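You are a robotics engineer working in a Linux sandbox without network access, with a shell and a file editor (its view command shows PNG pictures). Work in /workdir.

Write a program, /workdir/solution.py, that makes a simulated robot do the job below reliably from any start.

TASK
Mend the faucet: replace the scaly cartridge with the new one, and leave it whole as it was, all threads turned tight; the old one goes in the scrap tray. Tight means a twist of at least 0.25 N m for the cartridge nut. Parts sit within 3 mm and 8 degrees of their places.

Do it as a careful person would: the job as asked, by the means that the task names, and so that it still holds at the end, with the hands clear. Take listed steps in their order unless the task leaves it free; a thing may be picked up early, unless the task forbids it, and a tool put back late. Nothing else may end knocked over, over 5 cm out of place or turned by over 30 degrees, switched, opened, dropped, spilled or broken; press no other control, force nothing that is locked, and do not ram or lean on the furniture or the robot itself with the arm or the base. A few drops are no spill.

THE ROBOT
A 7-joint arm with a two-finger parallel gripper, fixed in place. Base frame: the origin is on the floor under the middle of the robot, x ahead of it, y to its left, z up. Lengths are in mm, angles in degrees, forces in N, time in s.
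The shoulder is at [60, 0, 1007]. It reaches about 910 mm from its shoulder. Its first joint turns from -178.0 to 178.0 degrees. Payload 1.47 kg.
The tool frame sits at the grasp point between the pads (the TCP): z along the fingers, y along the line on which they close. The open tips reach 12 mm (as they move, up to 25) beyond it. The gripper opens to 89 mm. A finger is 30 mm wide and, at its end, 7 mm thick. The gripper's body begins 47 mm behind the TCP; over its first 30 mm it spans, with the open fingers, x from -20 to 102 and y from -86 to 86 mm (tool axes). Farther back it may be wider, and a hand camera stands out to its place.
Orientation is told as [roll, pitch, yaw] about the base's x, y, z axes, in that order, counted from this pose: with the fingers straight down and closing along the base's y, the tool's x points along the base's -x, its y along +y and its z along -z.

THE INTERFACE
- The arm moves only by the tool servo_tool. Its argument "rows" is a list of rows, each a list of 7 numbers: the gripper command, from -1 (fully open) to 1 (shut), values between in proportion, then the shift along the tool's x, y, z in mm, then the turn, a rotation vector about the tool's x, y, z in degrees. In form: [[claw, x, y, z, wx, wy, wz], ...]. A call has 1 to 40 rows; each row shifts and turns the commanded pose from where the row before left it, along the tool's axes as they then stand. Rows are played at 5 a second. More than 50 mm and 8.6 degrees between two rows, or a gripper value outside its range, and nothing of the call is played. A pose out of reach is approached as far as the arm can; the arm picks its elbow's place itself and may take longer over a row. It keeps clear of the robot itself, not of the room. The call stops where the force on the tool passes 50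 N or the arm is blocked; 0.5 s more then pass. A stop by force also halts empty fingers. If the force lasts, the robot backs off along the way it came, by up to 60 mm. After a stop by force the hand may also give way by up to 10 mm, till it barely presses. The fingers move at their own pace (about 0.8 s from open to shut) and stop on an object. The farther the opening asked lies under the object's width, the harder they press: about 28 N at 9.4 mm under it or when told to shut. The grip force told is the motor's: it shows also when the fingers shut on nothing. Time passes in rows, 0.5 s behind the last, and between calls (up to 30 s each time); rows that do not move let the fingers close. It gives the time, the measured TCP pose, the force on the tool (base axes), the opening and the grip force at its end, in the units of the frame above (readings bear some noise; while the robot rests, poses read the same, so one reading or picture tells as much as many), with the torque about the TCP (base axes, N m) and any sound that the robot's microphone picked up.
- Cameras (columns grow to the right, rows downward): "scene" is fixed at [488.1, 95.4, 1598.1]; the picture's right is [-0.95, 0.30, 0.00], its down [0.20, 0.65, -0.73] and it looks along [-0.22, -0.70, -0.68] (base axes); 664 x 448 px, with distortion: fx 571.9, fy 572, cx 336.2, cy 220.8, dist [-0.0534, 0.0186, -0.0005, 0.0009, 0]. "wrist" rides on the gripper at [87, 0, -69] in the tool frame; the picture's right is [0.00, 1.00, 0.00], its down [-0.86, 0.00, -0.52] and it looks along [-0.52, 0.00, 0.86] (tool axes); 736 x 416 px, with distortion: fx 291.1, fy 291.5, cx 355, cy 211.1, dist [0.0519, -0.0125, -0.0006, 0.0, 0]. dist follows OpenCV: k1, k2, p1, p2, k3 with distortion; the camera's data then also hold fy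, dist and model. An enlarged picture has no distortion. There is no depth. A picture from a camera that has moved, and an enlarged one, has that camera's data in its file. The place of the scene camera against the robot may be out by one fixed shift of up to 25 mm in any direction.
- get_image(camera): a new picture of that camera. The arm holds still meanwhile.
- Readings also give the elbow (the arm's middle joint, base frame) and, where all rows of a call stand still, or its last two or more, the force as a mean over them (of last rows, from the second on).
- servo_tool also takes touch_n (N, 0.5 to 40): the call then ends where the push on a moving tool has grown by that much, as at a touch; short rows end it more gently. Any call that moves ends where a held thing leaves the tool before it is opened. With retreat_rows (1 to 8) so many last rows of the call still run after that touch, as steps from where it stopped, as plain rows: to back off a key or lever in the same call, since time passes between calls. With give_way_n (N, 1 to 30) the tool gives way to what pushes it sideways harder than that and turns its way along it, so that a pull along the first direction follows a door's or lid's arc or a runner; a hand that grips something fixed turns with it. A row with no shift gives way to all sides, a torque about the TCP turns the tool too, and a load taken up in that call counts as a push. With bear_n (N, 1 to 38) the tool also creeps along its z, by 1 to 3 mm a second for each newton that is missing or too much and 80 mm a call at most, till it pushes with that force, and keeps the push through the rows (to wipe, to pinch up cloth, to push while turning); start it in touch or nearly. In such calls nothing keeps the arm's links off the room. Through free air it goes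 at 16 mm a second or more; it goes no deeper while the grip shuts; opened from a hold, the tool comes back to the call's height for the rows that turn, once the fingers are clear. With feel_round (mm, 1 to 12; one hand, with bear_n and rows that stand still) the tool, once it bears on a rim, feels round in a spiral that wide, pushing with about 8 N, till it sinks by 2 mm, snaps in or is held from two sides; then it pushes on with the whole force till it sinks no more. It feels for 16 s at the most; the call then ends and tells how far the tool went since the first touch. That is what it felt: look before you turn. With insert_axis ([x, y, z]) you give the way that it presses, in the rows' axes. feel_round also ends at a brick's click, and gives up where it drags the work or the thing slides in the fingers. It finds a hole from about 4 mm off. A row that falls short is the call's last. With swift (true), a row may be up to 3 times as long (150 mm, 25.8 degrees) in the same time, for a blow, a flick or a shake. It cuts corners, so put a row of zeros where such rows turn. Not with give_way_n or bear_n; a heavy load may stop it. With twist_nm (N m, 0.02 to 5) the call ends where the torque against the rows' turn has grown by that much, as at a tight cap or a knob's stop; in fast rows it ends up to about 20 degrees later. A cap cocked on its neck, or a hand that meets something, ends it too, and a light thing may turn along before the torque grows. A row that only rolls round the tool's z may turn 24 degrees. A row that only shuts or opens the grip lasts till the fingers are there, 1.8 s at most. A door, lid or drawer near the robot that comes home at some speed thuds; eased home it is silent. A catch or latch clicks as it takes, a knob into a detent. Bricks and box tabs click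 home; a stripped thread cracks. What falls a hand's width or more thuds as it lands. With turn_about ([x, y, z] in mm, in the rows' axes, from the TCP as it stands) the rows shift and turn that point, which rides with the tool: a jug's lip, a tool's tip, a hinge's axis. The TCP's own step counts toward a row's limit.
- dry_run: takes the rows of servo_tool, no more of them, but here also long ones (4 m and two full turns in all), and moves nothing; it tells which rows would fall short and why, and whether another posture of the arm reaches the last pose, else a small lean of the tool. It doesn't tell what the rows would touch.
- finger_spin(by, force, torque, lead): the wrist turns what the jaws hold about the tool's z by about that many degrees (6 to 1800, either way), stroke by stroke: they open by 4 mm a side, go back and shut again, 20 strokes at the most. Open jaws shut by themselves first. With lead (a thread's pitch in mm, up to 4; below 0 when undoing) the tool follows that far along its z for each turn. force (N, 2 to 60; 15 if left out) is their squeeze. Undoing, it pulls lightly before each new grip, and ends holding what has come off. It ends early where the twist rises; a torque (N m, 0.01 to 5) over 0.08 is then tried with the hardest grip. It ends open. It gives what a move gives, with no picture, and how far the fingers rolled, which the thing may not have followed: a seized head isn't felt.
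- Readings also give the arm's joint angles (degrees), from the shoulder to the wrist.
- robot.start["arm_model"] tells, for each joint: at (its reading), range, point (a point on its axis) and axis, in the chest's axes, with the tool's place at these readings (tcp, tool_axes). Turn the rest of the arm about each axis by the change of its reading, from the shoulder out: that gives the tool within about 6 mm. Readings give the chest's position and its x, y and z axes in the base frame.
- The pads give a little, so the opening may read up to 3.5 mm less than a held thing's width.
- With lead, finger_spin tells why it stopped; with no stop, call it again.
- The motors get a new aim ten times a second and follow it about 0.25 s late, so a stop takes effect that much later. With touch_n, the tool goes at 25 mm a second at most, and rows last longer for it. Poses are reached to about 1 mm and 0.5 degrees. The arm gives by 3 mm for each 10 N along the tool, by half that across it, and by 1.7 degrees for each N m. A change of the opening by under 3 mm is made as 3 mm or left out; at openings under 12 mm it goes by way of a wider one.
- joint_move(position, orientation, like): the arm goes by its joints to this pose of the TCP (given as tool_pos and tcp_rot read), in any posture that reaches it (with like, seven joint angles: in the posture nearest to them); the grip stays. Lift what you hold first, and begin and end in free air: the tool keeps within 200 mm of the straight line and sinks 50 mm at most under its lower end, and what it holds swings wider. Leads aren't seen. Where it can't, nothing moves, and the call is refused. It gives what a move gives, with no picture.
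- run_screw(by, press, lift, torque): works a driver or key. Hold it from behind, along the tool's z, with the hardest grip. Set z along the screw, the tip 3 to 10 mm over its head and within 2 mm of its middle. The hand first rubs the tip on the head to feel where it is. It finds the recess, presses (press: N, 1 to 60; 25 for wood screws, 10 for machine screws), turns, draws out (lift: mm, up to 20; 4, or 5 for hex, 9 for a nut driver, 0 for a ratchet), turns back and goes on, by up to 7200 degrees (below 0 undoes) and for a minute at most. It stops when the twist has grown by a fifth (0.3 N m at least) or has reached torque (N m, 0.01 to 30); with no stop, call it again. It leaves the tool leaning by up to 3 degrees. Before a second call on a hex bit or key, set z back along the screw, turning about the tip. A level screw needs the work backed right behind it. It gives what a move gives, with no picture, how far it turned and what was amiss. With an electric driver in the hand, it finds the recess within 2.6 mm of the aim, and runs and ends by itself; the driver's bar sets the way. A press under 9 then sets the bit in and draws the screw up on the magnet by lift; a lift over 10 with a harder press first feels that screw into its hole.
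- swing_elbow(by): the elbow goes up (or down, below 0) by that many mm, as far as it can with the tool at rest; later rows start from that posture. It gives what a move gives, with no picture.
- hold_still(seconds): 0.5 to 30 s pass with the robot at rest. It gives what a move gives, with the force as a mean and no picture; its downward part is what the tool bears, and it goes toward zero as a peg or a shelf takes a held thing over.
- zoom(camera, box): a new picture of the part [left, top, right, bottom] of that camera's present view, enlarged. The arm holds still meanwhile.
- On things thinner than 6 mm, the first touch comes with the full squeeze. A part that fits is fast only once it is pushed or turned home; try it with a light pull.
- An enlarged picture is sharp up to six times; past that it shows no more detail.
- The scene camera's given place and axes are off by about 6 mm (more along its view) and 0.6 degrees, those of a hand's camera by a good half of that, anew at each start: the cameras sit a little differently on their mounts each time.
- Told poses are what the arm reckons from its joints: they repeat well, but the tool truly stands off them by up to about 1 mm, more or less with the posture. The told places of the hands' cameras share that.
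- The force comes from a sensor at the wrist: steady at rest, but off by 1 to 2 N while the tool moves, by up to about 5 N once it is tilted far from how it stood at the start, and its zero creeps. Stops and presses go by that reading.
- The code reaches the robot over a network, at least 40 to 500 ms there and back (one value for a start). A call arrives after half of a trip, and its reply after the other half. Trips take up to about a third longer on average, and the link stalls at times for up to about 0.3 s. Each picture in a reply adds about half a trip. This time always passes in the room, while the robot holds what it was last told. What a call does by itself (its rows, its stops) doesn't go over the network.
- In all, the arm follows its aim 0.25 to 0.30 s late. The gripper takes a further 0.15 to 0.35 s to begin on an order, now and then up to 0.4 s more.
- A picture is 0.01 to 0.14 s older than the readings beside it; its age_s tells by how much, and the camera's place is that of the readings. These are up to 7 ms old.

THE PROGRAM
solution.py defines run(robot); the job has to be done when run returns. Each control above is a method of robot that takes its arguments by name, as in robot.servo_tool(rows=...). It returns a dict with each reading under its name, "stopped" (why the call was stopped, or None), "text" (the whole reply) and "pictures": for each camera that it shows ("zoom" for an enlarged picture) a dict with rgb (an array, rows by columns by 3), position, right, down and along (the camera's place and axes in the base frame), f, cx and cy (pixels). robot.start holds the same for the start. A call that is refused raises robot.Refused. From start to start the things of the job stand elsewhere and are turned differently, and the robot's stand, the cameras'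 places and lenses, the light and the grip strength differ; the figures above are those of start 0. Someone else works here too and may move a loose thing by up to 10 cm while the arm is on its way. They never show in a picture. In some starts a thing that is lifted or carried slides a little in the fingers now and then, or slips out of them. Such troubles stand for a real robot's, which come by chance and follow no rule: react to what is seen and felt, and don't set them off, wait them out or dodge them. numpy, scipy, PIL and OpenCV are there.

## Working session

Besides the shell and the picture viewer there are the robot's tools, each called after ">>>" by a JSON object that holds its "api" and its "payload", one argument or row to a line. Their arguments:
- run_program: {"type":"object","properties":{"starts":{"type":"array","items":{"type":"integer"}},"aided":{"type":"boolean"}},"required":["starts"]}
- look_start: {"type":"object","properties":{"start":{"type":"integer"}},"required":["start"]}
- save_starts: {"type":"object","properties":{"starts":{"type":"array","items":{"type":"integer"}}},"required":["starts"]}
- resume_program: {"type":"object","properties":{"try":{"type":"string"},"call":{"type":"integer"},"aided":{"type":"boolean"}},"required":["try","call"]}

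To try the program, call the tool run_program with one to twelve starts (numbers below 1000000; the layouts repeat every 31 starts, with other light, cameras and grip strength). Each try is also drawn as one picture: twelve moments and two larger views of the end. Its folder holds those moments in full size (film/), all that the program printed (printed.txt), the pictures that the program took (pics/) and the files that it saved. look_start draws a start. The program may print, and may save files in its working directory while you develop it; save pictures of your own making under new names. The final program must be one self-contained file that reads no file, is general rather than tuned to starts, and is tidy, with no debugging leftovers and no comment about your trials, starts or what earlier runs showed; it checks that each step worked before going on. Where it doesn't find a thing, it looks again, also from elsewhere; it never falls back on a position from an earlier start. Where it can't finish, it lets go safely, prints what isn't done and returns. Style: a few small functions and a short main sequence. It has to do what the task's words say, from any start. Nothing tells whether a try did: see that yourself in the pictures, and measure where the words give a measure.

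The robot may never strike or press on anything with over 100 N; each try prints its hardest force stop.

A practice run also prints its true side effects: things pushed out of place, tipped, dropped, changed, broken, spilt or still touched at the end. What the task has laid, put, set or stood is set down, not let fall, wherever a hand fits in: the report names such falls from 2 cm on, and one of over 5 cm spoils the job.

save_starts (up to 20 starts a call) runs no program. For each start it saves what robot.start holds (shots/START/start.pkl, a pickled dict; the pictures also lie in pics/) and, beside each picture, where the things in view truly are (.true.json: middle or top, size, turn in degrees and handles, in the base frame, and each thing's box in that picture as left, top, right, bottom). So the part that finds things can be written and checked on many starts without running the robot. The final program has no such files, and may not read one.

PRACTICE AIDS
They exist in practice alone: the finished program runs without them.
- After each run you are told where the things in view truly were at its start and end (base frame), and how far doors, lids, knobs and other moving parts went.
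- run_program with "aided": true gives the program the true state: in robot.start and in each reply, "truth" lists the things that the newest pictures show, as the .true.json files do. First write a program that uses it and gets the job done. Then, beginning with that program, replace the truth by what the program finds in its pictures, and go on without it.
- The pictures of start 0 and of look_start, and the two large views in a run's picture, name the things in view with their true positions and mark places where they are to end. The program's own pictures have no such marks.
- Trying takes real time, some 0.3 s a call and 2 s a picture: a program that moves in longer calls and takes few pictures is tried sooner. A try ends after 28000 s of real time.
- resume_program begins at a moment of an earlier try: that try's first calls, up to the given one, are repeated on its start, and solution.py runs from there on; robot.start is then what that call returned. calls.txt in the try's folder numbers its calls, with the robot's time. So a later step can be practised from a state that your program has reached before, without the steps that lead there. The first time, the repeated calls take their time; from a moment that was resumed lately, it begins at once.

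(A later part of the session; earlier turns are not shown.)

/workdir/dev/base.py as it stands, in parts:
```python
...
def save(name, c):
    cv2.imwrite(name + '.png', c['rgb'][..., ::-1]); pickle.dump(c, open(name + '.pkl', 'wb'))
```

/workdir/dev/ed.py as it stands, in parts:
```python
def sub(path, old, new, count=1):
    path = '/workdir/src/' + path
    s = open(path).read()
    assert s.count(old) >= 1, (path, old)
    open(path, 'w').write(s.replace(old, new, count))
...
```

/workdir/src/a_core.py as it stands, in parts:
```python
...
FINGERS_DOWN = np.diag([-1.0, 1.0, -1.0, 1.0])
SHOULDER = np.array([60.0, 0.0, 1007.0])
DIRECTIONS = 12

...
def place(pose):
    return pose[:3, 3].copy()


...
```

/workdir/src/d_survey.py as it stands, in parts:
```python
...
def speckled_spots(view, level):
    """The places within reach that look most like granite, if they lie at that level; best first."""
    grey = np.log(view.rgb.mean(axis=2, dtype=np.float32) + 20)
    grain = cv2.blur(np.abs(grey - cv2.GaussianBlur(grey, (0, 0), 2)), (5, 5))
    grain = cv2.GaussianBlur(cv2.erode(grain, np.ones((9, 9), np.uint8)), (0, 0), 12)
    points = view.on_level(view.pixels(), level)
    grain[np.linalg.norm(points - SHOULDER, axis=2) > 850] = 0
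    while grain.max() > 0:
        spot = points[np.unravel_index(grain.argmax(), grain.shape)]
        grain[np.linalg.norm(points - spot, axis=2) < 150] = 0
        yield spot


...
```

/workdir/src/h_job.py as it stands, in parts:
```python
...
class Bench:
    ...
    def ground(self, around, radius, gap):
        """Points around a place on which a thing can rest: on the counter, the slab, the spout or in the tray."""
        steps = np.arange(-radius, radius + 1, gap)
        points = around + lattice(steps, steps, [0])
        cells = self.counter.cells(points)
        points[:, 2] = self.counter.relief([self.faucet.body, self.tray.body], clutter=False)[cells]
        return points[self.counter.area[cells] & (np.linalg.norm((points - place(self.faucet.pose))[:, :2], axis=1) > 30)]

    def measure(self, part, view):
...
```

>>> {"api": "run_program", "payload": {
  "starts": [52,53,54,55,56,57,58,59],
  "aided": true
}}

```text
start 52: the program ran to its end; ended at 651 s after 259 calls; force stops 0; side effects: none; picture: runs/030_start52/film.png
truly, at the start (base frame, mm): new cartridge middle [267.0, -380.0, 860.0], turned -111.0 degrees; faucet handle middle [423.0, -405.0, 983.0], turned -135.0 degrees; cover ring middle [400.0, -428.0, 960.0], turned -135.0 degrees; mixer scrap top [257.0, -543.0, 824.0], turned -140.0 degrees; scrap tray middle [257.0, -543.0, 831.0], turned -140.0 degrees
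truly, at the end (base frame, mm): faucet handle middle [422.0, -404.0, 983.0], turned -134.0 degrees; cover ring middle [399.0, -428.0, 960.0], turned -174.0 degrees; scaly cartridge middle [254.0, -540.0, 864.0], turned -159.0 degrees; mixer scrap top [257.0, -543.0, 824.0], turned -140.0 degrees; scrap tray middle [257.0, -543.0, 831.0], turned -140.0 degrees; spare faucet body middle [420.0, -407.0, 886.0], turned -135.0 degrees; towel tongs middle [436.0, -585.0, 828.0], turned -135.0 degrees; sprung arm of the tongs middle [445.0, -614.0, 828.0], turned to 12.0 degrees (shut 0.0, open 12.0); hair dryer middle [515.0, -756.0, 853.0], turned -135.0 degrees; lipstick cap middle [580.0, -467.0, 871.0], turned -135.0 degrees; hair dryer switch middle [482.0, -797.0, 872.0], slid to 0.0 (shut 0.0, open 18.0); lipstick middle [580.0, -467.0, 853.0], turned -135.0 degrees; right bench drawer middle [433.0, -500.0, 669.0], slid to 0.0 (shut 0.0, open 400.0); straightener arm middle [653.0, -646.0, 872.0], turned to -9.0 degrees (shut -9.0, open 0.0); makeup sponge middle [640.0, -428.0, 834.0]
truly, parts that move: sprung arm of the tongs turns from 0 (shut) to 12 (open) degrees: 12 at the start, 12 to 12 on the way, 12 at the end; straightener arm turns from -9 (shut) to 0 (open) degrees: -9 at the start, -9 to -9 on the way, -9 at the end; right bench drawer slides from 0 (shut) to 400 (open) mm: 0 at the start, 0 to 0 on the way, 0 at the end; hair dryer switch slides from 0 (shut) to 18 (open) mm: 0 at the start, 0 to 0 on the way, 0 at the end
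The faucet is mended and the old cartridge is in the scrap tray.
1 troubles

start 53: the program ran to its end; ended at 655 s after 276 calls; force stops 0; side effects: mixer nut on the floor; picture: runs/030_start53/film.png
truly, at the start (base frame, mm): new cartridge middle [471.0, -520.0, 860.0], turned -22.0 degrees; faucet handle middle [599.0, -369.0, 983.0], turned -135.0 degrees; cover ring middle [576.0, -392.0, 960.0], turned -135.0 degrees; mixer scrap top [402.0, -433.0, 824.0], turned -95.0 degrees
truly, at the end (base frame, mm): new cartridge middle [576.0, -392.0, 950.0], turned -148.0 degrees; faucet handle middle [707.0, -207.0, 834.0], turned -140.0 degrees; cartridge nut middle [-700.0, -2025.0, 10.0], turned 97.0 degrees; cover ring middle [354.0, -533.0, 828.0], turned -145.0 degrees; scaly cartridge middle [401.0, -431.0, 864.0], turned -156.0 degrees; mixer scrap top [402.0, -433.0, 824.0], turned -95.0 degrees
truly, parts that move: sprung arm of the tongs turns from 0 (shut) to 12 (open) degrees: 12 at the start, 12 to 12 on the way, 12 at the end; straightener arm turns from -9 (shut) to 0 (open) degrees: -9 at the start, -9 to -9 on the way, -9 at the end; right bench drawer slides from 0 (shut) to 400 (open) mm: 0 at the start, 0 to 0 on the way, 0 at the end; hair dryer switch slides from 0 (shut) to 18 (open) mm: 0 at the start, 0 to 0 on the way, 0 at the end; wax warmer dial turns from 0 (shut) to 180 (open) degrees: 0 at the start, 0 to 0 on the way, 0 at the end; mirror light key slides from 0 (shut) to 3 (open) mm: -0 at the start, -0 to -0 on the way, -0 at the end
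Stopped: a place is out of reach. Not done: screw the nut tight; snap the cover ring on; put the handle on; see that the old cartridge is still in the tray
13 troubles

start 54: the program ran to its end; ended at 595 s after 243 calls; force stops 0; side effects: none; picture: runs/030_start54/film.png
truly, at the start (base frame, mm): new cartridge middle [456.0, -490.0, 860.0], turned 3.0 degrees; faucet handle middle [564.0, -405.0, 983.0], turned -135.0 degrees; cover ring middle [541.0, -428.0, 960.0], turned -135.0 degrees; mixer scrap top [337.0, -555.0, 824.0], turned 9.0 degrees
truly, at the end (base frame, mm): faucet handle middle [564.0, -405.0, 983.0], turned -135.0 degrees; cover ring middle [541.0, -428.0, 960.0], turned -146.0 degrees; scaly cartridge middle [339.0, -553.0, 864.0], turned -167.0 degrees; mixer scrap top [337.0, -555.0, 824.0], turned 9.0 degrees; scrap tray middle [337.0, -555.0, 831.0], turned 9.0 degrees; towel tongs middle [578.0, -585.0, 828.0], turned -135.0 degrees; spare faucet body middle [561.0, -407.0, 886.0], turned -135.0 degrees; sprung arm of the tongs middle [586.0, -614.0, 828.0], turned to 12.0 degrees (shut 0.0, open 12.0)
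truly, parts that move: sprung arm of the tongs turns from 0 (shut) to 12 (open) degrees: 12 at the start, 12 to 12 on the way, 12 at the end; straightener arm turns from -9 (shut) to 0 (open) degrees: -9 at the start, -9 to -9 on the way, -9 at the end; makeup mirror head turns from 0 (shut) to 35 (open) degrees: -0 at the start, -0 to -0 on the way, -0 at the end; hair dryer switch slides from 0 (shut) to 18 (open) mm: 0 at the start, 0 to 0 on the way, 0 at the end
The faucet is mended and the old cartridge is in the scrap tray.
1 troubles

start 55: the program ran to its end; ended at 656 s after 259 calls; force stops 0; side effects: none; picture: runs/030_start55/film.png
truly, at the start (base frame, mm): new cartridge middle [340.0, -317.0, 860.0], turned -80.0 degrees; faucet handle middle [458.0, -369.0, 983.0], turned -135.0 degrees; cover ring middle [435.0, -392.0, 960.0], turned -135.0 degrees; mixer scrap top [298.0, -448.0, 824.0], turned 27.0 degrees; spare faucet body middle [455.0, -372.0, 886.0], turned -135.0 degrees
truly, at the end (base frame, mm): faucet handle middle [458.0, -369.0, 984.0], turned -136.0 degrees; cover ring middle [435.0, -392.0, 960.0], turned -163.0 degrees; scaly cartridge middle [296.0, -449.0, 864.0], turned -137.0 degrees; mixer scrap top [298.0, -448.0, 824.0], turned 27.0 degrees; scrap tray middle [298.0, -448.0, 831.0], turned 27.0 degrees; spare faucet body middle [455.0, -372.0, 886.0], turned -135.0 degrees
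truly, parts that move: sprung arm of the tongs turns from 0 (shut) to 12 (open) degrees: 12 at the start, 12 to 12 on the way, 12 at the end; straightener arm turns from -9 (shut) to 0 (open) degrees: -9 at the start, -9 to -9 on the way, -9 at the end; hair dryer switch slides from 0 (shut) to 18 (open) mm: 0 at the start, 0 to 0 on the way, 0 at the end
The faucet is mended and the old cartridge is in the scrap tray.
3 troubles

start 56: the program ran to its end; ended at 587 s after 236 calls; force stops 0; side effects: none; picture: runs/030_start56/film.png
truly, at the start (base frame, mm): new cartridge middle [311.0, -531.0, 860.0], turned 117.0 degrees; faucet handle middle [458.0, -440.0, 983.0], turned -135.0 degrees; cover ring middle [435.0, -463.0, 960.0], turned -135.0 degrees; mixer scrap top [264.0, -637.0, 824.0], turned -142.0 degrees
truly, at the end (base frame, mm): faucet handle middle [457.0, -440.0, 983.0], turned -134.0 degrees; cover ring middle [435.0, -463.0, 960.0], turned 38.0 degrees; scaly cartridge middle [264.0, -638.0, 864.0], turned -147.0 degrees; mixer scrap top [264.0, -637.0, 824.0], turned -142.0 degrees; scrap tray middle [264.0, -637.0, 831.0], turned -142.0 degrees; towel tongs middle [472.0, -620.0, 828.0], turned -135.0 degrees; sprung arm of the tongs middle [480.0, -649.0, 828.0], turned to 12.0 degrees (shut 0.0, open 12.0); spare faucet body middle [455.0, -443.0, 886.0], turned -135.0 degrees; hair dryer middle [550.0, -791.0, 853.0], turned -135.0 degrees; hair dryer switch middle [518.0, -832.0, 872.0], slid to 0.0 (shut 0.0, open 18.0); lipstick cap middle [615.0, -502.0, 871.0], turned -135.0 degrees; lipstick middle [615.0, -502.0, 853.0], turned -135.0 degrees; right bench drawer middle [469.0, -536.0,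 669.0], slid to 0.0 (shut 0.0, open 400.0)
truly, parts that move: sprung arm of the tongs turns from 0 (shut) to 12 (open) degrees: 12 at the start, 12 to 12 on the way, 12 at the end; straightener arm turns from -9 (shut) to 0 (open) degrees: -9 at the start, -9 to -9 on the way, -9 at the end; right bench drawer slides from 0 (shut) to 400 (open) mm: 0 at the start, 0 to 0 on the way, 0 at the end; hair dryer switch slides from 0 (shut) to 18 (open) mm: 0 at the start, 0 to 0 on the way, 0 at the end
The faucet is mended and the old cartridge is in the scrap tray.
1 troubles

start 57: the program ran to its end; ended at 593 s after 227 calls; force stops 0; side effects: none; picture: runs/030_start57/film.png
truly, at the start (base frame, mm): new cartridge middle [344.0, -320.0, 860.0], turned 141.0 degrees; faucet handle middle [458.0, -369.0, 983.0], turned -135.0 degrees; cover ring middle [435.0, -392.0, 960.0], turned -135.0 degrees; mixer scrap top [336.0, -534.0, 824.0], turned -60.0 degrees
truly, at the end (base frame, mm): faucet handle middle [458.0, -369.0, 983.0], turned -135.0 degrees; cover ring middle [435.0, -392.0, 960.0], turned -141.0 degrees; scaly cartridge middle [335.0, -533.0, 864.0], turned -151.0 degrees; mixer scrap top [336.0, -534.0, 824.0], turned -60.0 degrees; scrap tray middle [336.0, -534.0, 831.0], turned -60.0 degrees; towel tongs middle [472.0, -549.0, 828.0], turned -135.0 degrees; sprung arm of the tongs middle [480.0, -578.0, 828.0], turned to 12.0 degrees (shut 0.0, open 12.0); spare faucet body middle [455.0, -372.0, 886.0], turned -135.0 degrees; hair dryer middle [550.0, -721.0, 853.0], turned -135.0 degrees; hair dryer switch middle [518.0, -761.0, 872.0], slid to 0.0 (shut 0.0, open 18.0); lipstick cap middle [615.0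, -431.0, 871.0], turned -135.0 degrees; lipstick middle [615.0, -431.0, 853.0], turned -135.0 degrees; right bench drawer middle [469.0, -465.0, 669.0], slid to 0.0 (shut 0.0, open 400.0); straightener arm middle [688.0, -610.0, 872.0], turned to -9.0 degrees (shut -9.0, open 0.0); makeup sponge middle [675.0, -392.0, 834.0]; hair straightener middle [702.0, -624.0, 837.0], turned -135.0 degrees
truly, parts that move: sprung arm of the tongs turns from 0 (shut) to 12 (open) degrees: 12 at the start, 12 to 12 on the way, 12 at the end; straightener arm turns from -9 (shut) to 0 (open) degrees: -9 at the start, -9 to -9 on the way, -9 at the end; right bench drawer slides from 0 (shut) to 400 (open) mm: 0 at the start, 0 to 0 on the way, 0 at the end; hair dryer switch slides from 0 (shut) to 18 (open) mm: 0 at the start, 0 to 0 on the way, 0 at the end
The faucet is mended and the old cartridge is in the scrap tray.
1 troubles

start 58: the program ran to its end; ended at 746 s after 306 calls; force stops 0; side effects: none; picture: runs/030_start58/film.png
truly, at the start (base frame, mm): new cartridge middle [395.0, -283.0, 860.0], turned -54.0 degrees; faucet handle middle [458.0, -369.0, 983.0], turned -135.0 degrees; cover ring middle [435.0, -392.0, 960.0], turned -135.0 degrees; mixer scrap top [307.0, -493.0, 824.0], turned -106.0 degrees; scrap tray middle [307.0, -493.0, 831.0], turned -106.0 degrees
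truly, at the end (base frame, mm): faucet handle middle [457.0, -369.0, 984.0], turned -136.0 degrees; cover ring middle [435.0, -392.0, 960.0], turned -132.0 degrees; scaly cartridge middle [304.0, -493.0, 864.0], turned -139.0 degrees; mixer scrap top [307.0, -493.0, 824.0], turned -106.0 degrees; scrap tray middle [307.0, -493.0, 831.0], turned -106.0 degrees; spare faucet body middle [455.0, -372.0, 886.0], turned -135.0 degrees; towel tongs middle [478.0, -557.0, 828.0], turned -142.0 degrees; sprung arm of the tongs middle [483.0, -587.0, 828.0], turned to 12.0 degrees (shut 0.0, open 12.0); hair dryer middle [550.0, -721.0, 853.0], turned -135.0 degrees; lipstick cap middle [615.0, -431.0, 871.0], turned -135.0 degrees; lipstick middle [615.0, -431.0, 853.0], turned -135.0 degrees; hair dryer switch middle [518.0, -761.0, 872.0], slid to 0.0 (shut 0.0, open 18.0); right bench drawer middle [469.0, -465.0, 669.0], slid to 0.0 (shut 0.0, open 400.0); makeup sponge middle [675.0, -392.0, 834.0]; straightener arm middle [688.0, -610.0, 872.0], turned to -9.0 degrees (shut -9.0, open 0.0)
truly, parts that move: sprung arm of the tongs turns from 0 (shut) to 12 (open) degrees: 12 at the start, 12 to 12 on the way, 12 at the end; straightener arm turns from -9 (shut) to 0 (open) degrees: -9 at the start, -9 to -9 on the way, -9 at the end; right bench drawer slides from 0 (shut) to 400 (open) mm: 0 at the start, 0 to 0 on the way, 0 at the end; hair dryer switch slides from 0 (shut) to 18 (open) mm: 0 at the start, 0 to 0 on the way, 0 at the end; wax warmer dial turns from 0 (shut) to 180 (open) degrees: 0 at the start, 0 to 0 on the way, 0 at the end
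The faucet is mended and the old cartridge is in the scrap tray.
3 troubles

start 59: the program ran to its end; ended at 588 s after 266 calls; force stops 0; side effects: none; picture: runs/030_start59/film.png
truly, at the start (base frame, mm): new cartridge middle [351.0, -497.0, 860.0], turned 3.0 degrees; faucet handle middle [529.0, -440.0, 983.0], turned -135.0 degrees; cover ring middle [506.0, -463.0, 960.0], turned -135.0 degrees; mixer scrap top [412.0, -597.0, 824.0], turned -105.0 degrees
truly, at the end (base frame, mm): faucet handle middle [528.0, -439.0, 983.0], turned -136.0 degrees; cover ring middle [505.0, -462.0, 960.0], turned -128.0 degrees; scaly cartridge middle [410.0, -592.0, 864.0], turned -149.0 degrees; mixer scrap top [412.0, -597.0, 824.0], turned -105.0 degrees; scrap tray middle [412.0, -597.0, 831.0], turned -105.0 degrees; towel tongs middle [542.0, -620.0, 828.0], turned -135.0 degrees; sprung arm of the tongs middle [551.0, -649.0, 828.0], turned to 12.0 degrees (shut 0.0, open 12.0); spare faucet body middle [526.0, -442.0, 886.0], turned -136.0 degrees; hair dryer middle [621.0, -791.0, 853.0], turned -135.0 degrees; lipstick cap middle [686.0, -502.0, 871.0], turned -135.0 degrees; hair dryer switch middle [588.0, -832.0, 872.0], slid to 0.0 (shut 0.0, open 18.0); lipstick middle [686.0, -502.0, 853.0], turned -135.0 degrees; right bench drawer middle [539.0, -536.0, 669.0], slid to 0.0 (shut 0.0, open 400.0); straightener arm middle [759.0, -681.0, 872.0], turned to -9.0 degrees (shut -9.0, open 0.0); makeup sponge middle [746.0, -463.0, 834.0]; hair straightener middle [773.0, -695.0, 837.0], turned -135.0 degrees
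truly, parts that move: sprung arm of the tongs turns from 0 (shut) to 12 (open) degrees: 12 at the start, 12 to 12 on the way, 12 at the end; straightener arm turns from -9 (shut) to 0 (open) degrees: -9 at the start, -9 to -9 on the way, -9 at the end; right bench drawer slides from 0 (shut) to 400 (open) mm: 0 at the start, 0 to 0 on the way, 0 at the end; hair dryer switch slides from 0 (shut) to 18 (open) mm: 0 at the start, 0 to 0 on the way, 0 at the end
The faucet is mended and the old cartridge is in the scrap tray.
3 troubles
```

```bash
cd /workdir && cat dev/lg.sh; cat dev/ev.sh; sh dev/ev.sh 030_start53 | head -40 | cut -c1-220; for s in 52 54 55 56 57 58 59; do echo == $s; grep -E "DROP|TROUBLE|rouble" runs/030_start$s/log.txt | cut -c1-200 | head -8; done
```

```text
# usage: lg.sh run from to  (compact log)
awk -v a=$2 -v b=$3 '{n=substr($1,2)+0; if(n>=a&&n<=b) print}' /workdir/runs/$1/log.txt | grep -v "^\S* \S* \(reach_for\|let_go\|find \|recover\)" | sed 's/ \+/ /g; s/\[ /[/g; s/ \]/]/g' | if [ -z "$4" ]; then grep -v "go ->.*[0-9] *$"; else cat; fi | cut -c1-190
# events of runs: drops, troubles, searches, and measures that needed a scan or found a crooked part
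for r in "$@"; do echo "== $r"; awk '/leads/ {next} /DROP|TROUBLE|feel_round|t[1-9][0-9]*. unwind/ {print; next} /False first/ {f++; next} /measure ->/ { if ($0 !~ / n1 / || $0 !~ /true slant [0-5]$/) {print (f ? "(" f " misses) " : "") $0; f=0} }' /workdir/runs/$r/log.txt | sed 's/ \+/ /g; s/\[ /[/g; s/ \]/]/g; s/measure -> the //; s/tool_pos.*since the first touch://; s/| stopped in row 2//; s/; the commanded.*//; s/: it sank and.*//; s/ t[0-9]*\]/]/; s/TROUBLE in/!!/' | cut -c1-150 | awk '{k=$0; sub(/^[^ ]* /,"",k); if (k ~ /^!!/ && c[k]++ >1) next; print}'; done
== 030_start53
(1 misses) [37] new cartridge v37 True first 0.17 best 0.82 n29 [-164. -17.4 40.3] slant 0.4 yaw -0 | err [2.2 0.6 0.6] true slant 0
[38] new cartridge v38 True first 0.16 best 0.81 n29 [-163.8 -17.5 40.7] slant 0.4 yaw -0 | err [2.4 0.8 1.] true slant 0
[105] old cartridge v105 True first 0.60 best 0.60 n29 [-0.1 -0.4 131.] slant 0.3 yaw 44 | err [2.4 -0.1 1.3] true slant 0
[129] DROP the new cartridge at [-91.5 -10.3 112.8]
[133] !! go: the new cartridge slipped out of the fingers
[139] new cartridge v139 True first 0.83 best 0.83 n1 [-105.9 -103.9 16.8] slant 89.1 yaw 95 | err [2.7 -0.1 0.1] true slant 90
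[140] new cartridge v140 True first 0.08 best 0.83 n29 [-106. -104. 16.9] slant 89.2 yaw 95 | err [2.7 -0.2 0.1] true slant 90
[143] new cartridge v143 True first 0.80 best 0.80 n1 [-105.5 -103. 18.1] slant 89.8 yaw 94 | err [2.4 0.9 1.4] true slant 90
[149] new cartridge v149 True first 0.84 best 0.84 n1 HELD lean 89.3 [-106.5 -104.3 27.5] slant 89.5 yaw 95 | err [1.6 1.2 0.7] true slant 90
[150] new cartridge v150 True first 0.84 best 0.84 n1 HELD lean 89.3 [-106.5 -104.2 27.3] slant 89.6 yaw 95 | err [1.5 1.2 0.6] true slant 90
[152] new cartridge v152 True first 0.81 best 0.81 n1 HELD lean 89.2 [-11.5 94.7 63.9] slant 24.1 yaw 106 | err [1. -0.3 1.2] true slant 24
[157] unwind UNWIND [-97.0, -27.7, 33.6, 130.7, 85.6, 61.3, -96.0]
[161] new cartridge v161 True first 0.22 best 0.77 n29 [-25.2 115.3 40.2] slant 0.4 yaw -2 | err [1.8 0.9 0.5] true slant 0
[189] DROP the cartridge nut at [-106.6 -3.8 52.9]
[193] !! go: the cartridge nut slipped out of the fingers
[210] DROP the cartridge nut at [-17.2 -1.2 194.5]
[214] !! go: the cartridge nut slipped out of the fingers
(22 misses) [255] cartridge nut v255 True first 0.15 best 0.50 n29 [27.5 -295.9 19.2] slant 131.2 yaw -56
[255] !! find: a place is out of reach
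[257] !! find: a place is out of reach
== 52
[151 t360] DROP the cartridge nut at [303.7 -36.1  54. ]
[155 t365] TROUBLE in go: the cartridge nut slipped out of the fingers
== 54
[151 t340] DROP the cartridge nut at [270.6  64.1  51.8]
[155 t345] TROUBLE in go: the cartridge nut slipped out of the fingers
== 55
[70 t110] DROP the cover ring at [-105.6  -35.   101. ]
[74 t116] TROUBLE in go: the cover ring slipped out of the fingers
[188 t507] DROP the cover ring at [  1.5   0.7 192.6]
[192 t512] TROUBLE in go: the cover ring slipped out of the fingers
[220 t562] DROP the handle at [167.6 -54.5 126.3]
[224 t568] TROUBLE in go: the handle slipped out of the fingers
== 56
[131 t316] DROP the new cartridge at [ -0.   -0.7 185.2]
[135 t321] TROUBLE in go: the new cartridge slipped out of the fingers
== 57
[51 t76] DROP the handle at [184.1 -35.9 126.2]
[55 t82] TROUBLE in go: the handle slipped out of the fingers
== 58
[95 t255] DROP the cartridge nut at [256.1 -18.8  53.1]
[99 t261] TROUBLE in go: the cartridge nut slipped out of the fingers
[136 t337] DROP the new cartridge at [ 16.4  34.  184.4]
[140 t342] TROUBLE in go: the new cartridge slipped out of the fingers
[175 t411] DROP the new cartridge at [ 49.4 -28.6 182.3]
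[179 t417] TROUBLE in go: the new cartridge slipped out of the fingers
== 59
[51 t62] DROP the handle at [ 42.1   3.1 198. ]
[55 t67] TROUBLE in go: the handle slipped out of the fingers
[88 t138] DROP the cover ring at [204.2  11.8  82.2]
[92 t143] TROUBLE in go: the cover ring slipped out of the fingers
[173 t362] DROP the cartridge nut at [ 77.6  -0.8 177.3]
[177 t367] TROUBLE in go: the cartridge nut slipped out of the fingers
```

```bash
cd /workdir && ls runs/030_start53/pics | grep zoom | tr '\n' ' ' | cut -c1-1500; python - <<'E'
from PIL import Image
import glob
fs=sorted(glob.glob('/workdir/runs/030_start53/pics/*zoom*.png'))
print(len(fs))
E
grep -E "measure ->" runs/030_start53/log.txt | cut -c1-60 | head -40
```

```text
005_zoom.json 005_zoom.png 009_zoom.json 009_zoom.png 012_zoom.json 012_zoom.png 016_zoom.json 016_zoom.png 019_zoom.json 019_zoom.png 023_zoom.json 023_zoom.png 026_zoom.json 026_zoom.png 030_zoom.json 030_zoom.png 033_zoom.json 033_zoom.png 037_zoom.json 037_zoom.png 042_zoom.json 042_zoom.png 043_zoom.json 043_zoom.png 044_zoom.json 044_zoom.png 046_zoom.json 046_zoom.png 050_zoom.json 050_zoom.png 055_zoom.json 055_zoom.png 063_zoom.json 063_zoom.png 066_zoom.json 066_zoom.png 075_zoom.json 075_zoom.png 080_zoom.json 080_zoom.png 087_zoom.json 087_zoom.png 090_zoom.json 090_zoom.png 098_zoom.json 098_zoom.png 103_zoom.json 103_zoom.png 115_zoom.json 115_zoom.png 117_zoom.json 117_zoom.png 125_zoom.json 125_zoom.png 130_zoom.json 130_zoom.png 136_zoom.json 136_zoom.png 145_zoom.json 145_zoom.png 149_zoom.json 149_zoom.png 155_zoom.json 155_zoom.png 167_zoom.json 167_zoom.png 168_zoom.json 168_zoom.png 172_zoom.json 172_zoom.png 178_zoom.json 178_zoom.png 179_zoom.json 179_zoom.png 182_zoom.json 182_zoom.png 192_zoom.json 192_zoom.png 199_zoom.json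 199_zoom.png 202_zoom.json 202_zoom.png 211_zoom.json 211_zoom.png 214_zoom.json 214_zoom.png 221_zoom.json 221_zoom.png 233_zoom.json 233_zoom.png 234_zoom.json 234_zoom.png 237_zoom.json 237_zoom.png 243_zoom.json 243_zoom.png 255_zoom.json 255_zoom.png 258_zoom.json 258_zoom.png 260_zoom.json 260_zoom.png 261_zoom.json 261_zoom.png 262_zoom.json 262_zoom.png 265_zoom.json 265_zoom.png 266_zoom.json 266_zoom.png 269_zoom.json 2
70
[35 t51]   measure -> the new cartridge v35 True first 0.79 
[36 t51]   measure -> the new cartridge v36 False first 0.02
[37 t51]   measure -> the new cartridge v37 True first 0.17 
[38 t51]   measure -> the new cartridge v38 True first 0.16 
[41 t64]   measure -> the new cartridge v41 True first 0.80 
[45 t73]   measure -> the handle v45 True first 0.79 best 0.
[51 t84]   measure -> the handle v51 True first 0.77 best 0.
[53 t90]   measure -> the handle v53 True first 0.66 best 0.
[60 t101]   measure -> the handle v60 True first 0.84 best 0
[64 t108]   measure -> the cover ring v64 True first 0.79 be
[70 t120]   measure -> the cover ring v70 True first 0.84 be
[72 t126]   measure -> the cover ring v72 True first 0.85 be
[79 t136]   measure -> the cover ring v79 True first 0.86 be
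[83 t144]   measure -> the cartridge nut v83 True first 0.86
[92 t259]   measure -> the cartridge nut v92 True first 0.82
[94 t269]   measure -> the cartridge nut v94 True first 0.88
[101 t280]   measure -> the cartridge nut v101 True first 0.
[105 t287]   measure -> the old cartridge v105 True first 0.
[111 t299]   measure -> the old cartridge v111 True first 0.
[119 t318]   measure -> the old cartridge v119 True first 0.
[122 t323]   measure -> the new cartridge v122 True first 0.
[128 t334]   measure -> the new cartridge v128 True first 0.
[139 t351]   measure -> the new cartridge v139 True first 0.
[140 t351]   measure -> the new cartridge v140 True first 0.
[143 t364]   measure -> the new cartridge v143 True first 0.
[149 t374]   measure -> the new cartridge v149 True first 0.
[150 t374]   measure -> the new cartridge v150 True first 0.
[152 t381]   measure -> the new cartridge v152 True first 0.
[161 t403]   measure -> the new cartridge v161 True first 0.
[168 t416]   measure -> the new cartridge v168 True first 0.
[171 t423]   measure -> the new cartridge v171 True first 0.
[179 t438]   measure -> the new cartridge v179 True first 0.
[182 t446]   measure -> the cartridge nut v182 True first 0.
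[188 t455]   measure -> the cartridge nut v188 True first 0.
[199 t473]   measure -> the cartridge nut v199 True first 0.
[200 t473]   measure -> the cartridge nut v200 False first 0
[203 t485]   measure -> the cartridge nut v203 True first 0.
[209 t494]   measure -> the cartridge nut v209 True first 0.
[220 t514]   measure -> the cartridge nut v220 False first 0
[223 t524]   measure -> the cartridge nut v223 False first 0
```

```bash
cd /workdir && python - <<'E'
from PIL import Image
d='/workdir/runs/030_start53/pics/'
ids=[46,115,130,172,75,136]
ims=[Image.open(d+'%03d_zoom.png'%i).convert('RGB') for i in ids]
w,h=ims[0].size
W,H=600,int(600*h/w)
m=Image.new('RGB',(W*2,H*3))
for k,im in enumerate(ims): m.paste(im.resize((W,H)),((k%2)*W,(k//2)*H))
m.save('/tmp/m1.png')
E
```

```text
(no output)
```

View /tmp/m1.png

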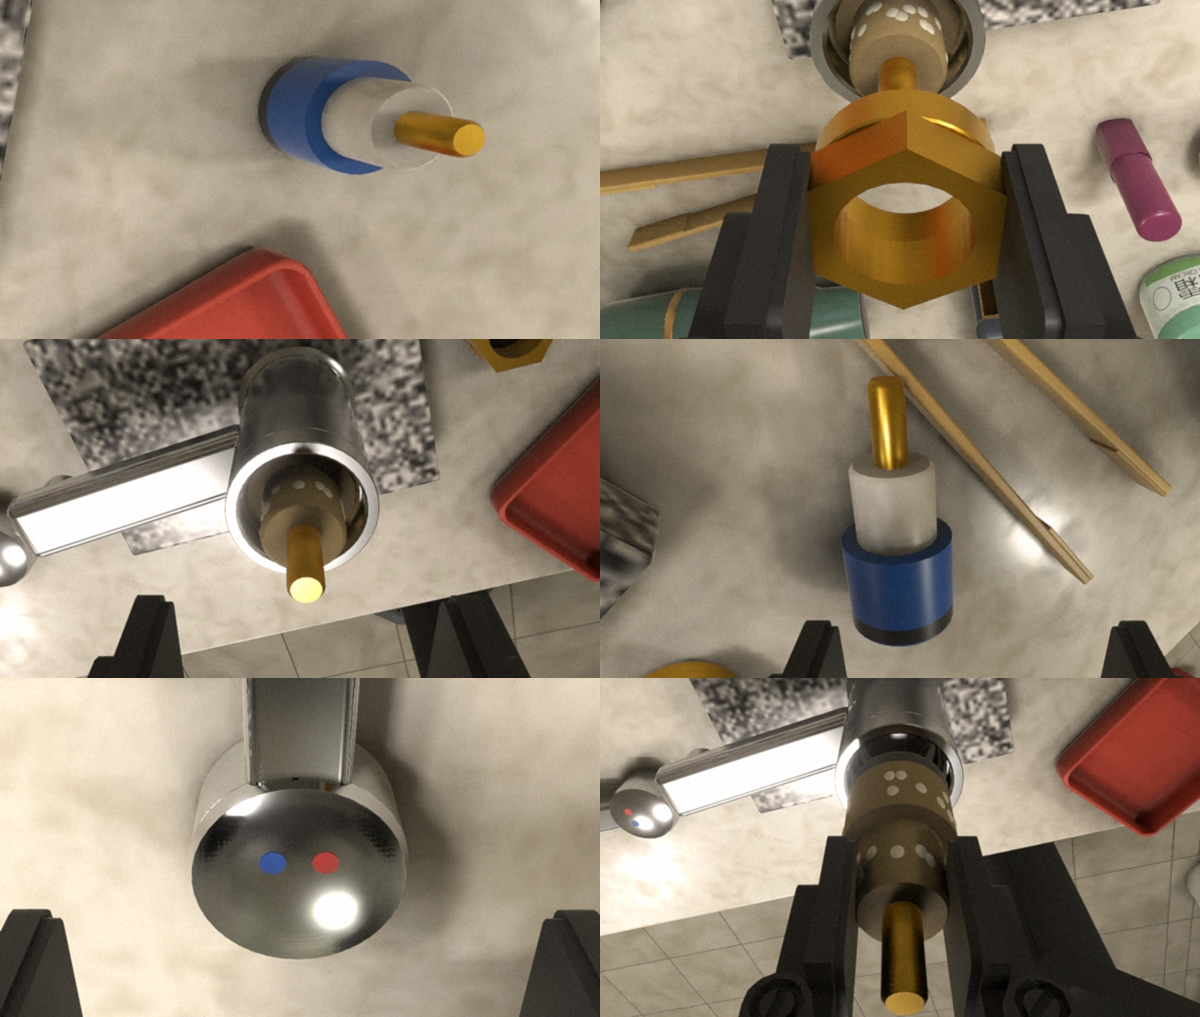

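```bash
cd /workdir && cat dev/ed.py && python - <<'E'
import sys; sys.path.insert(0,'dev')
from ed import sub
sub('a_core.py', "SHOULDER = np.array([60.0, 0.0, 1007.0])\n", "SHOULDER, REACH = np.array([60.0, 0.0, 1007.0]), 850\n")
sub('d_survey.py', "axis=2) > 850] = 0", "axis=2) > REACH] = 0")
sub('h_job.py', """        return points[self.counter.area[cells] & (np.linalg.norm((points - place(self.faucet.pose))[:, :2], axis=1) > 30)]
""", """        beside_neck = np.linalg.norm((points - place(self.faucet.pose))[:, :2], axis=1) > 30
        return points[self.counter.area[cells] & beside_neck & (np.linalg.norm(points - SHOULDER, axis=1) < REACH)]
""")
E
cat src/*.py | awk 'length>120 {print NR": "length": "$0}' | cut -c1-170; python -m pyflakes --version 2>&1 | head -1; cat dev/spy.py | head -120
```

```text
def sub(path, old, new, count=1):
    path = '/workdir/src/' + path
    s = open(path).read()
    assert s.count(old) >= 1, (path, old)
    open(path, 'w').write(s.replace(old, new, count))
def between(path, a, b, new):
    path = '/workdir/src/' + path
    s = open(path).read(); i = s.index(a); j = s.index(b, i)
    open(path, 'w').write(s[:i] + new + s[j:])
449: 122:         edges = [circle_points(radius, z) for radius, z in (*outer, *inner) if radius > 0 and z not in soft] + list(marks)
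589: 122:                      [bar(19, 87, 9.4, 15.3, 22.2, 7.1)], [circle_points(2.45, DOTS[2], DOTS[0], y) for y in (-4.9, 4.9)])
774: 124:         motion, _ = refine([self.faucet.body, self.ring.body], views, (1, 1, 0.001, 0.001, 0.001, 5), 4, [self.handle.body])
807: 123:         score, pose = match_slab(view, raised(self.faucet.pose, self.counter.level - self.faucet.pose[2, 3]), self.pattern)
854: 133:                 np.linalg.norm(other.middle - middle) < 15 for other in self.parts if other is not part and other.pose is not None)):
858: 121:             if len(pixels) > 2 and (view.sample(view.colours[colour], pixels).mean() > 0.15) != (colour in part.colours):
921: 126:         states = np.concatenate([np.linspace(a, b, int(max(np.linalg.norm(b[:2] - a[:2]) / 20, abs(b - a)[3:].max() / 8)) + 2)
924: 129:         clear = states[:, 2] + 14 + self.counter.lift(relief, points @ poses[:, :3, :3].transpose(0, 2, 1) + states[:, None, :3])
928: 128:             poses[:, 2, 3] = np.maximum(states[:, 2], max(clear.max(), min(states[[0, -1], 2].max(), self.counter.level + 130)))
932: 121:         """How much harm it would do along a route if the load fell: more when high up, near the edge or near clutter."""
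960: 121:             steps += [raised(before, rise), pose] if rise > 20 else [raised(pose, -rise), pose] if rise < -20 else [pose]
1002: 122:                 along = part.pose @ end @ turn(0, lean, yaw) @ FINGERS_DOWN @ shift(np.clip(lean / 3, -10, 10), 0, -reach)
1028: 121:             cost = (lift - play + 0.3 * min(self.counter.lift(near, points), 40) + 0.6 * abs(lean) + 30 * abs(tool[2, 1])
1041: 124:         lift = max(0, part.corners()[:, 2].max() + 18 - points[:, 2].min(), self.counter.lift(self.counter.clutter, points))
1103: 124:             hits = [sum(other.contains(apply(inv(pose), points + distance * way), 1).sum() for other, pose in self.bodies())
1212: 127:         tools = [seat @ turn(yaw=heading((inv(seat) @ part.pose)[:3, 0]) + yaw) @ inv(self.grasp) for yaw in range(0, 360, 15)]
python3.13: No module named pyflakes


# ======================= development only =======================
import pickle as _pickle
TRUTH = {}
class Spy:
    """Wraps the robot: keeps the truth and counts calls."""
    def __init__(s, robot):
        s._r = robot; s.start = robot.start; s.Refused = robot.Refused; s.n = 0; s.clock = 0
        s._truth(robot.start)
    def _truth(s, rep):
        s.fresh = {t['name']: t for t in rep.get('truth', [])}
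        TRUTH.update(s.fresh)
    def __getattr__(s, name):
        f = getattr(s._r, name)
        def g(**kw):
            s.n += 1
            rep = f(**kw); s.clock = rep.get('clock', s.clock)
            if 'truth' in rep: s._truth(rep)
            if rep.get('pictures'): s.picture = list(rep['pictures'].values())[-1]
            return rep
        return g
_look = Arm.look
def _spy_look(s, point=None, radius=None):
    v = _look(s, point, radius)
    v.n = s.robot.n
    d = dict(s.robot.picture); d['rgb'] = cv2.imencode('.png', d['rgb'])[1]
    _pickle.dump(dict(picture=d, tool=s.tool, opening=s.opening, mount=s.mount, tint=s.tint, truth=s.robot.fresh, tag=getattr(s, 'tag', ''), point=point), open(f'v{s.robot.n:03d}.pkl', 'wb'))
    return v
Arm.look = _spy_look
np.set_printoptions(precision=2, suppress=True, linewidth=200)
def tw(T): return np.r_[place(T), Rotation.from_matrix(T[:3, :3]).as_rotvec(degrees=True)]
NAMES = {'the handle': 'faucet handle', 'the cover ring': 'cover ring', 'the cartridge nut': 'cartridge nut', 'the old cartridge': 'scaly cartridge', 'the new cartridge': 'new cartridge'}
LOG = open('log.txt', 'w'); BRIEF = []
def log(*a, brief=False):
    line = ' '.join(str(x) for x in a); LOG.write(line + '\n'); LOG.flush()
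    if brief: BRIEF.append(line)
def uvz(b, p):
    return np.round(apply(inv(b.faucet.pose), np.asarray(p, float)), 1)
def describe(b, part):
    if part.pose is None: return 'none'
    s = f'{uvz(b, part.middle)} slant {slant(part.pose):.1f} yaw {heading(part.pose[:3, 0]):.0f}'
    t = b.arm.robot.fresh.get(NAMES.get(part.name))
    if t:
        c = apply(part.pose, np.array([32.5, 0, 14.5])) if part is b.handle else part.middle
        s += f' | err {np.round(c - t["centre"], 1)} true slant {t.get("tilt")}'
    return s
def wrapm(cls, name, before=None, after=None):
    f = getattr(cls, name)
    def g(s, *a, **k):
        arm = getattr(s, 'arm', s); r = arm.robot
        if before: log(f'[{r.n} t{r.clock:.0f}]', name, before(s, *a, **k))
        try: out = f(s, *a, **k)
        except (Trouble, Missing) as e:
            if not getattr(e, 'told', 0): e.told = 1; log(f'[{r.n} t{r.clock:.0f}] TROUBLE in {name}: {e}', brief=True)
            raise
        if after:
            x = after(s, out, *a, **k)
            if x: log(f'[{r.n} t{r.clock:.0f}]   {name} ->', x)
        return out
    setattr(cls, name, g)
FITS = []
_settle, _refine = settle, refine
def settle(*a):
    r = _settle(*a); FITS.append(r[0]); return r
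def refine(*a, **k):
    r = _refine(*a, **k); refine.last = r; return r
def _meas(s, out, part, view):
    x = f'{part.name} v{view.n} {bool(out)} first {FITS0():.2f} best {max(FITS):.2f} n{len(FITS)} {"HELD lean %.1f " % lean_for(inv(s.arm.tool) @ part.pose) if part is s.held else ""}{describe(s, part)}'
    return x
def FITS0(): return FITS[0]
_measure = Bench.measure
def _m(s, part, view):
    FITS.clear(); state = dict(parts={p.name: p.pose for p in (*s.parts, s.faucet, s.tray)}, held=s.held and s.held.name, part=part.name)
    out = _measure(s, part, view)
    _pickle.dump({**state, 'out': out, 'pose': part.pose, 'fits': list(FITS)}, open(f'm{view.n:03d}.pkl', 'wb'))
    return out
Bench.measure = _m
wrapm(Bench, 'measure', None, _meas)
wrapm(Bench, 'measure_faucet', None, lambda s, o, *a: f'{refine.last[1]:.2f} {place(s.faucet.pose)} {heading(s.faucet.pose[:3,0]):.1f}')
wrapm(Bench, 'track_faucet', None, lambda s, o, v: f'{o} {place(s.faucet.pose)} {heading(s.faucet.pose[:3,0]):.1f}')
wrapm(Bench, 'leads', lambda s, p: p.name)
wrapm(Bench, 'see_tray', None, lambda s, o, v: f'{uvz(s, place(s.tray.pose))} true {TRUTH.get("mixer scrap", {}).get("top")} {place(s.tray.pose)}' if o else 'no')
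def _setup(s, o):
    _pickle.dump(vars(s.counter), open('counter.pkl', 'wb'))
    return f'mount {tw(s.arm.mount)} faucet {place(s.faucet.pose)} turn {s.handle_turn:.1f}'
wrapm(Bench, 'set_up', None, _setup)
def _go(s, o, *p, **k):
    e = tw(inv(p[-1]) @ s.arm.tool); r = s.arm.reply
    return f'{len(p)} {uvz(s, place(s.arm.tool))} sw {swing_of(s.arm.tool):.0f} err {np.round(e, 1)} F {r["ft_force"]} w {s.arm.opening} J {np.round(r["joint angles"]).astype(int)} {"TOUCH" if o else ""} {r.get("heard") or ""}'
wrapm(Bench, 'go', None, _go)
for _n in ('take', 'find', 'reach_for'): wrapm(Fitter, _n, lambda s, p, *a: p.name)
for _n in ('slide_clear', 'set_aside', 'discard', 'mount', 'recover', 'let_go'): wrapm(Fitter, _n, lambda s, *a: '')
wrapm(Fitter, 'persist', lambda s, f, *a: '=========== ' + f.__name__ + ' ' + (a[0].name if a else ''))
wrapm(Arm, 'feel_round', None, lambda s, o: ' | '.join(l for l in s.reply['text'].split('\n') if l.startswith(('the tool went', 'stopped', 'tool_pos'))))
wrapm(Arm, 'spin', None, lambda s, o, **k: f'{o} {s.reply["tool_pos"]} {s.reply.get("heard") or ""}')
wrapm(Arm, 'unwind', lambda s, p: f'UNWIND {s.reply["joint angles"]}', lambda s, o, p: f'{s.reply["joint angles"]} {s.reply["stopped"]}')
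_run = run
def run(robot):
    spy = Spy(robot)
    try: _run(spy)
    finally:
        print(len(BRIEF), 'troubles')
```

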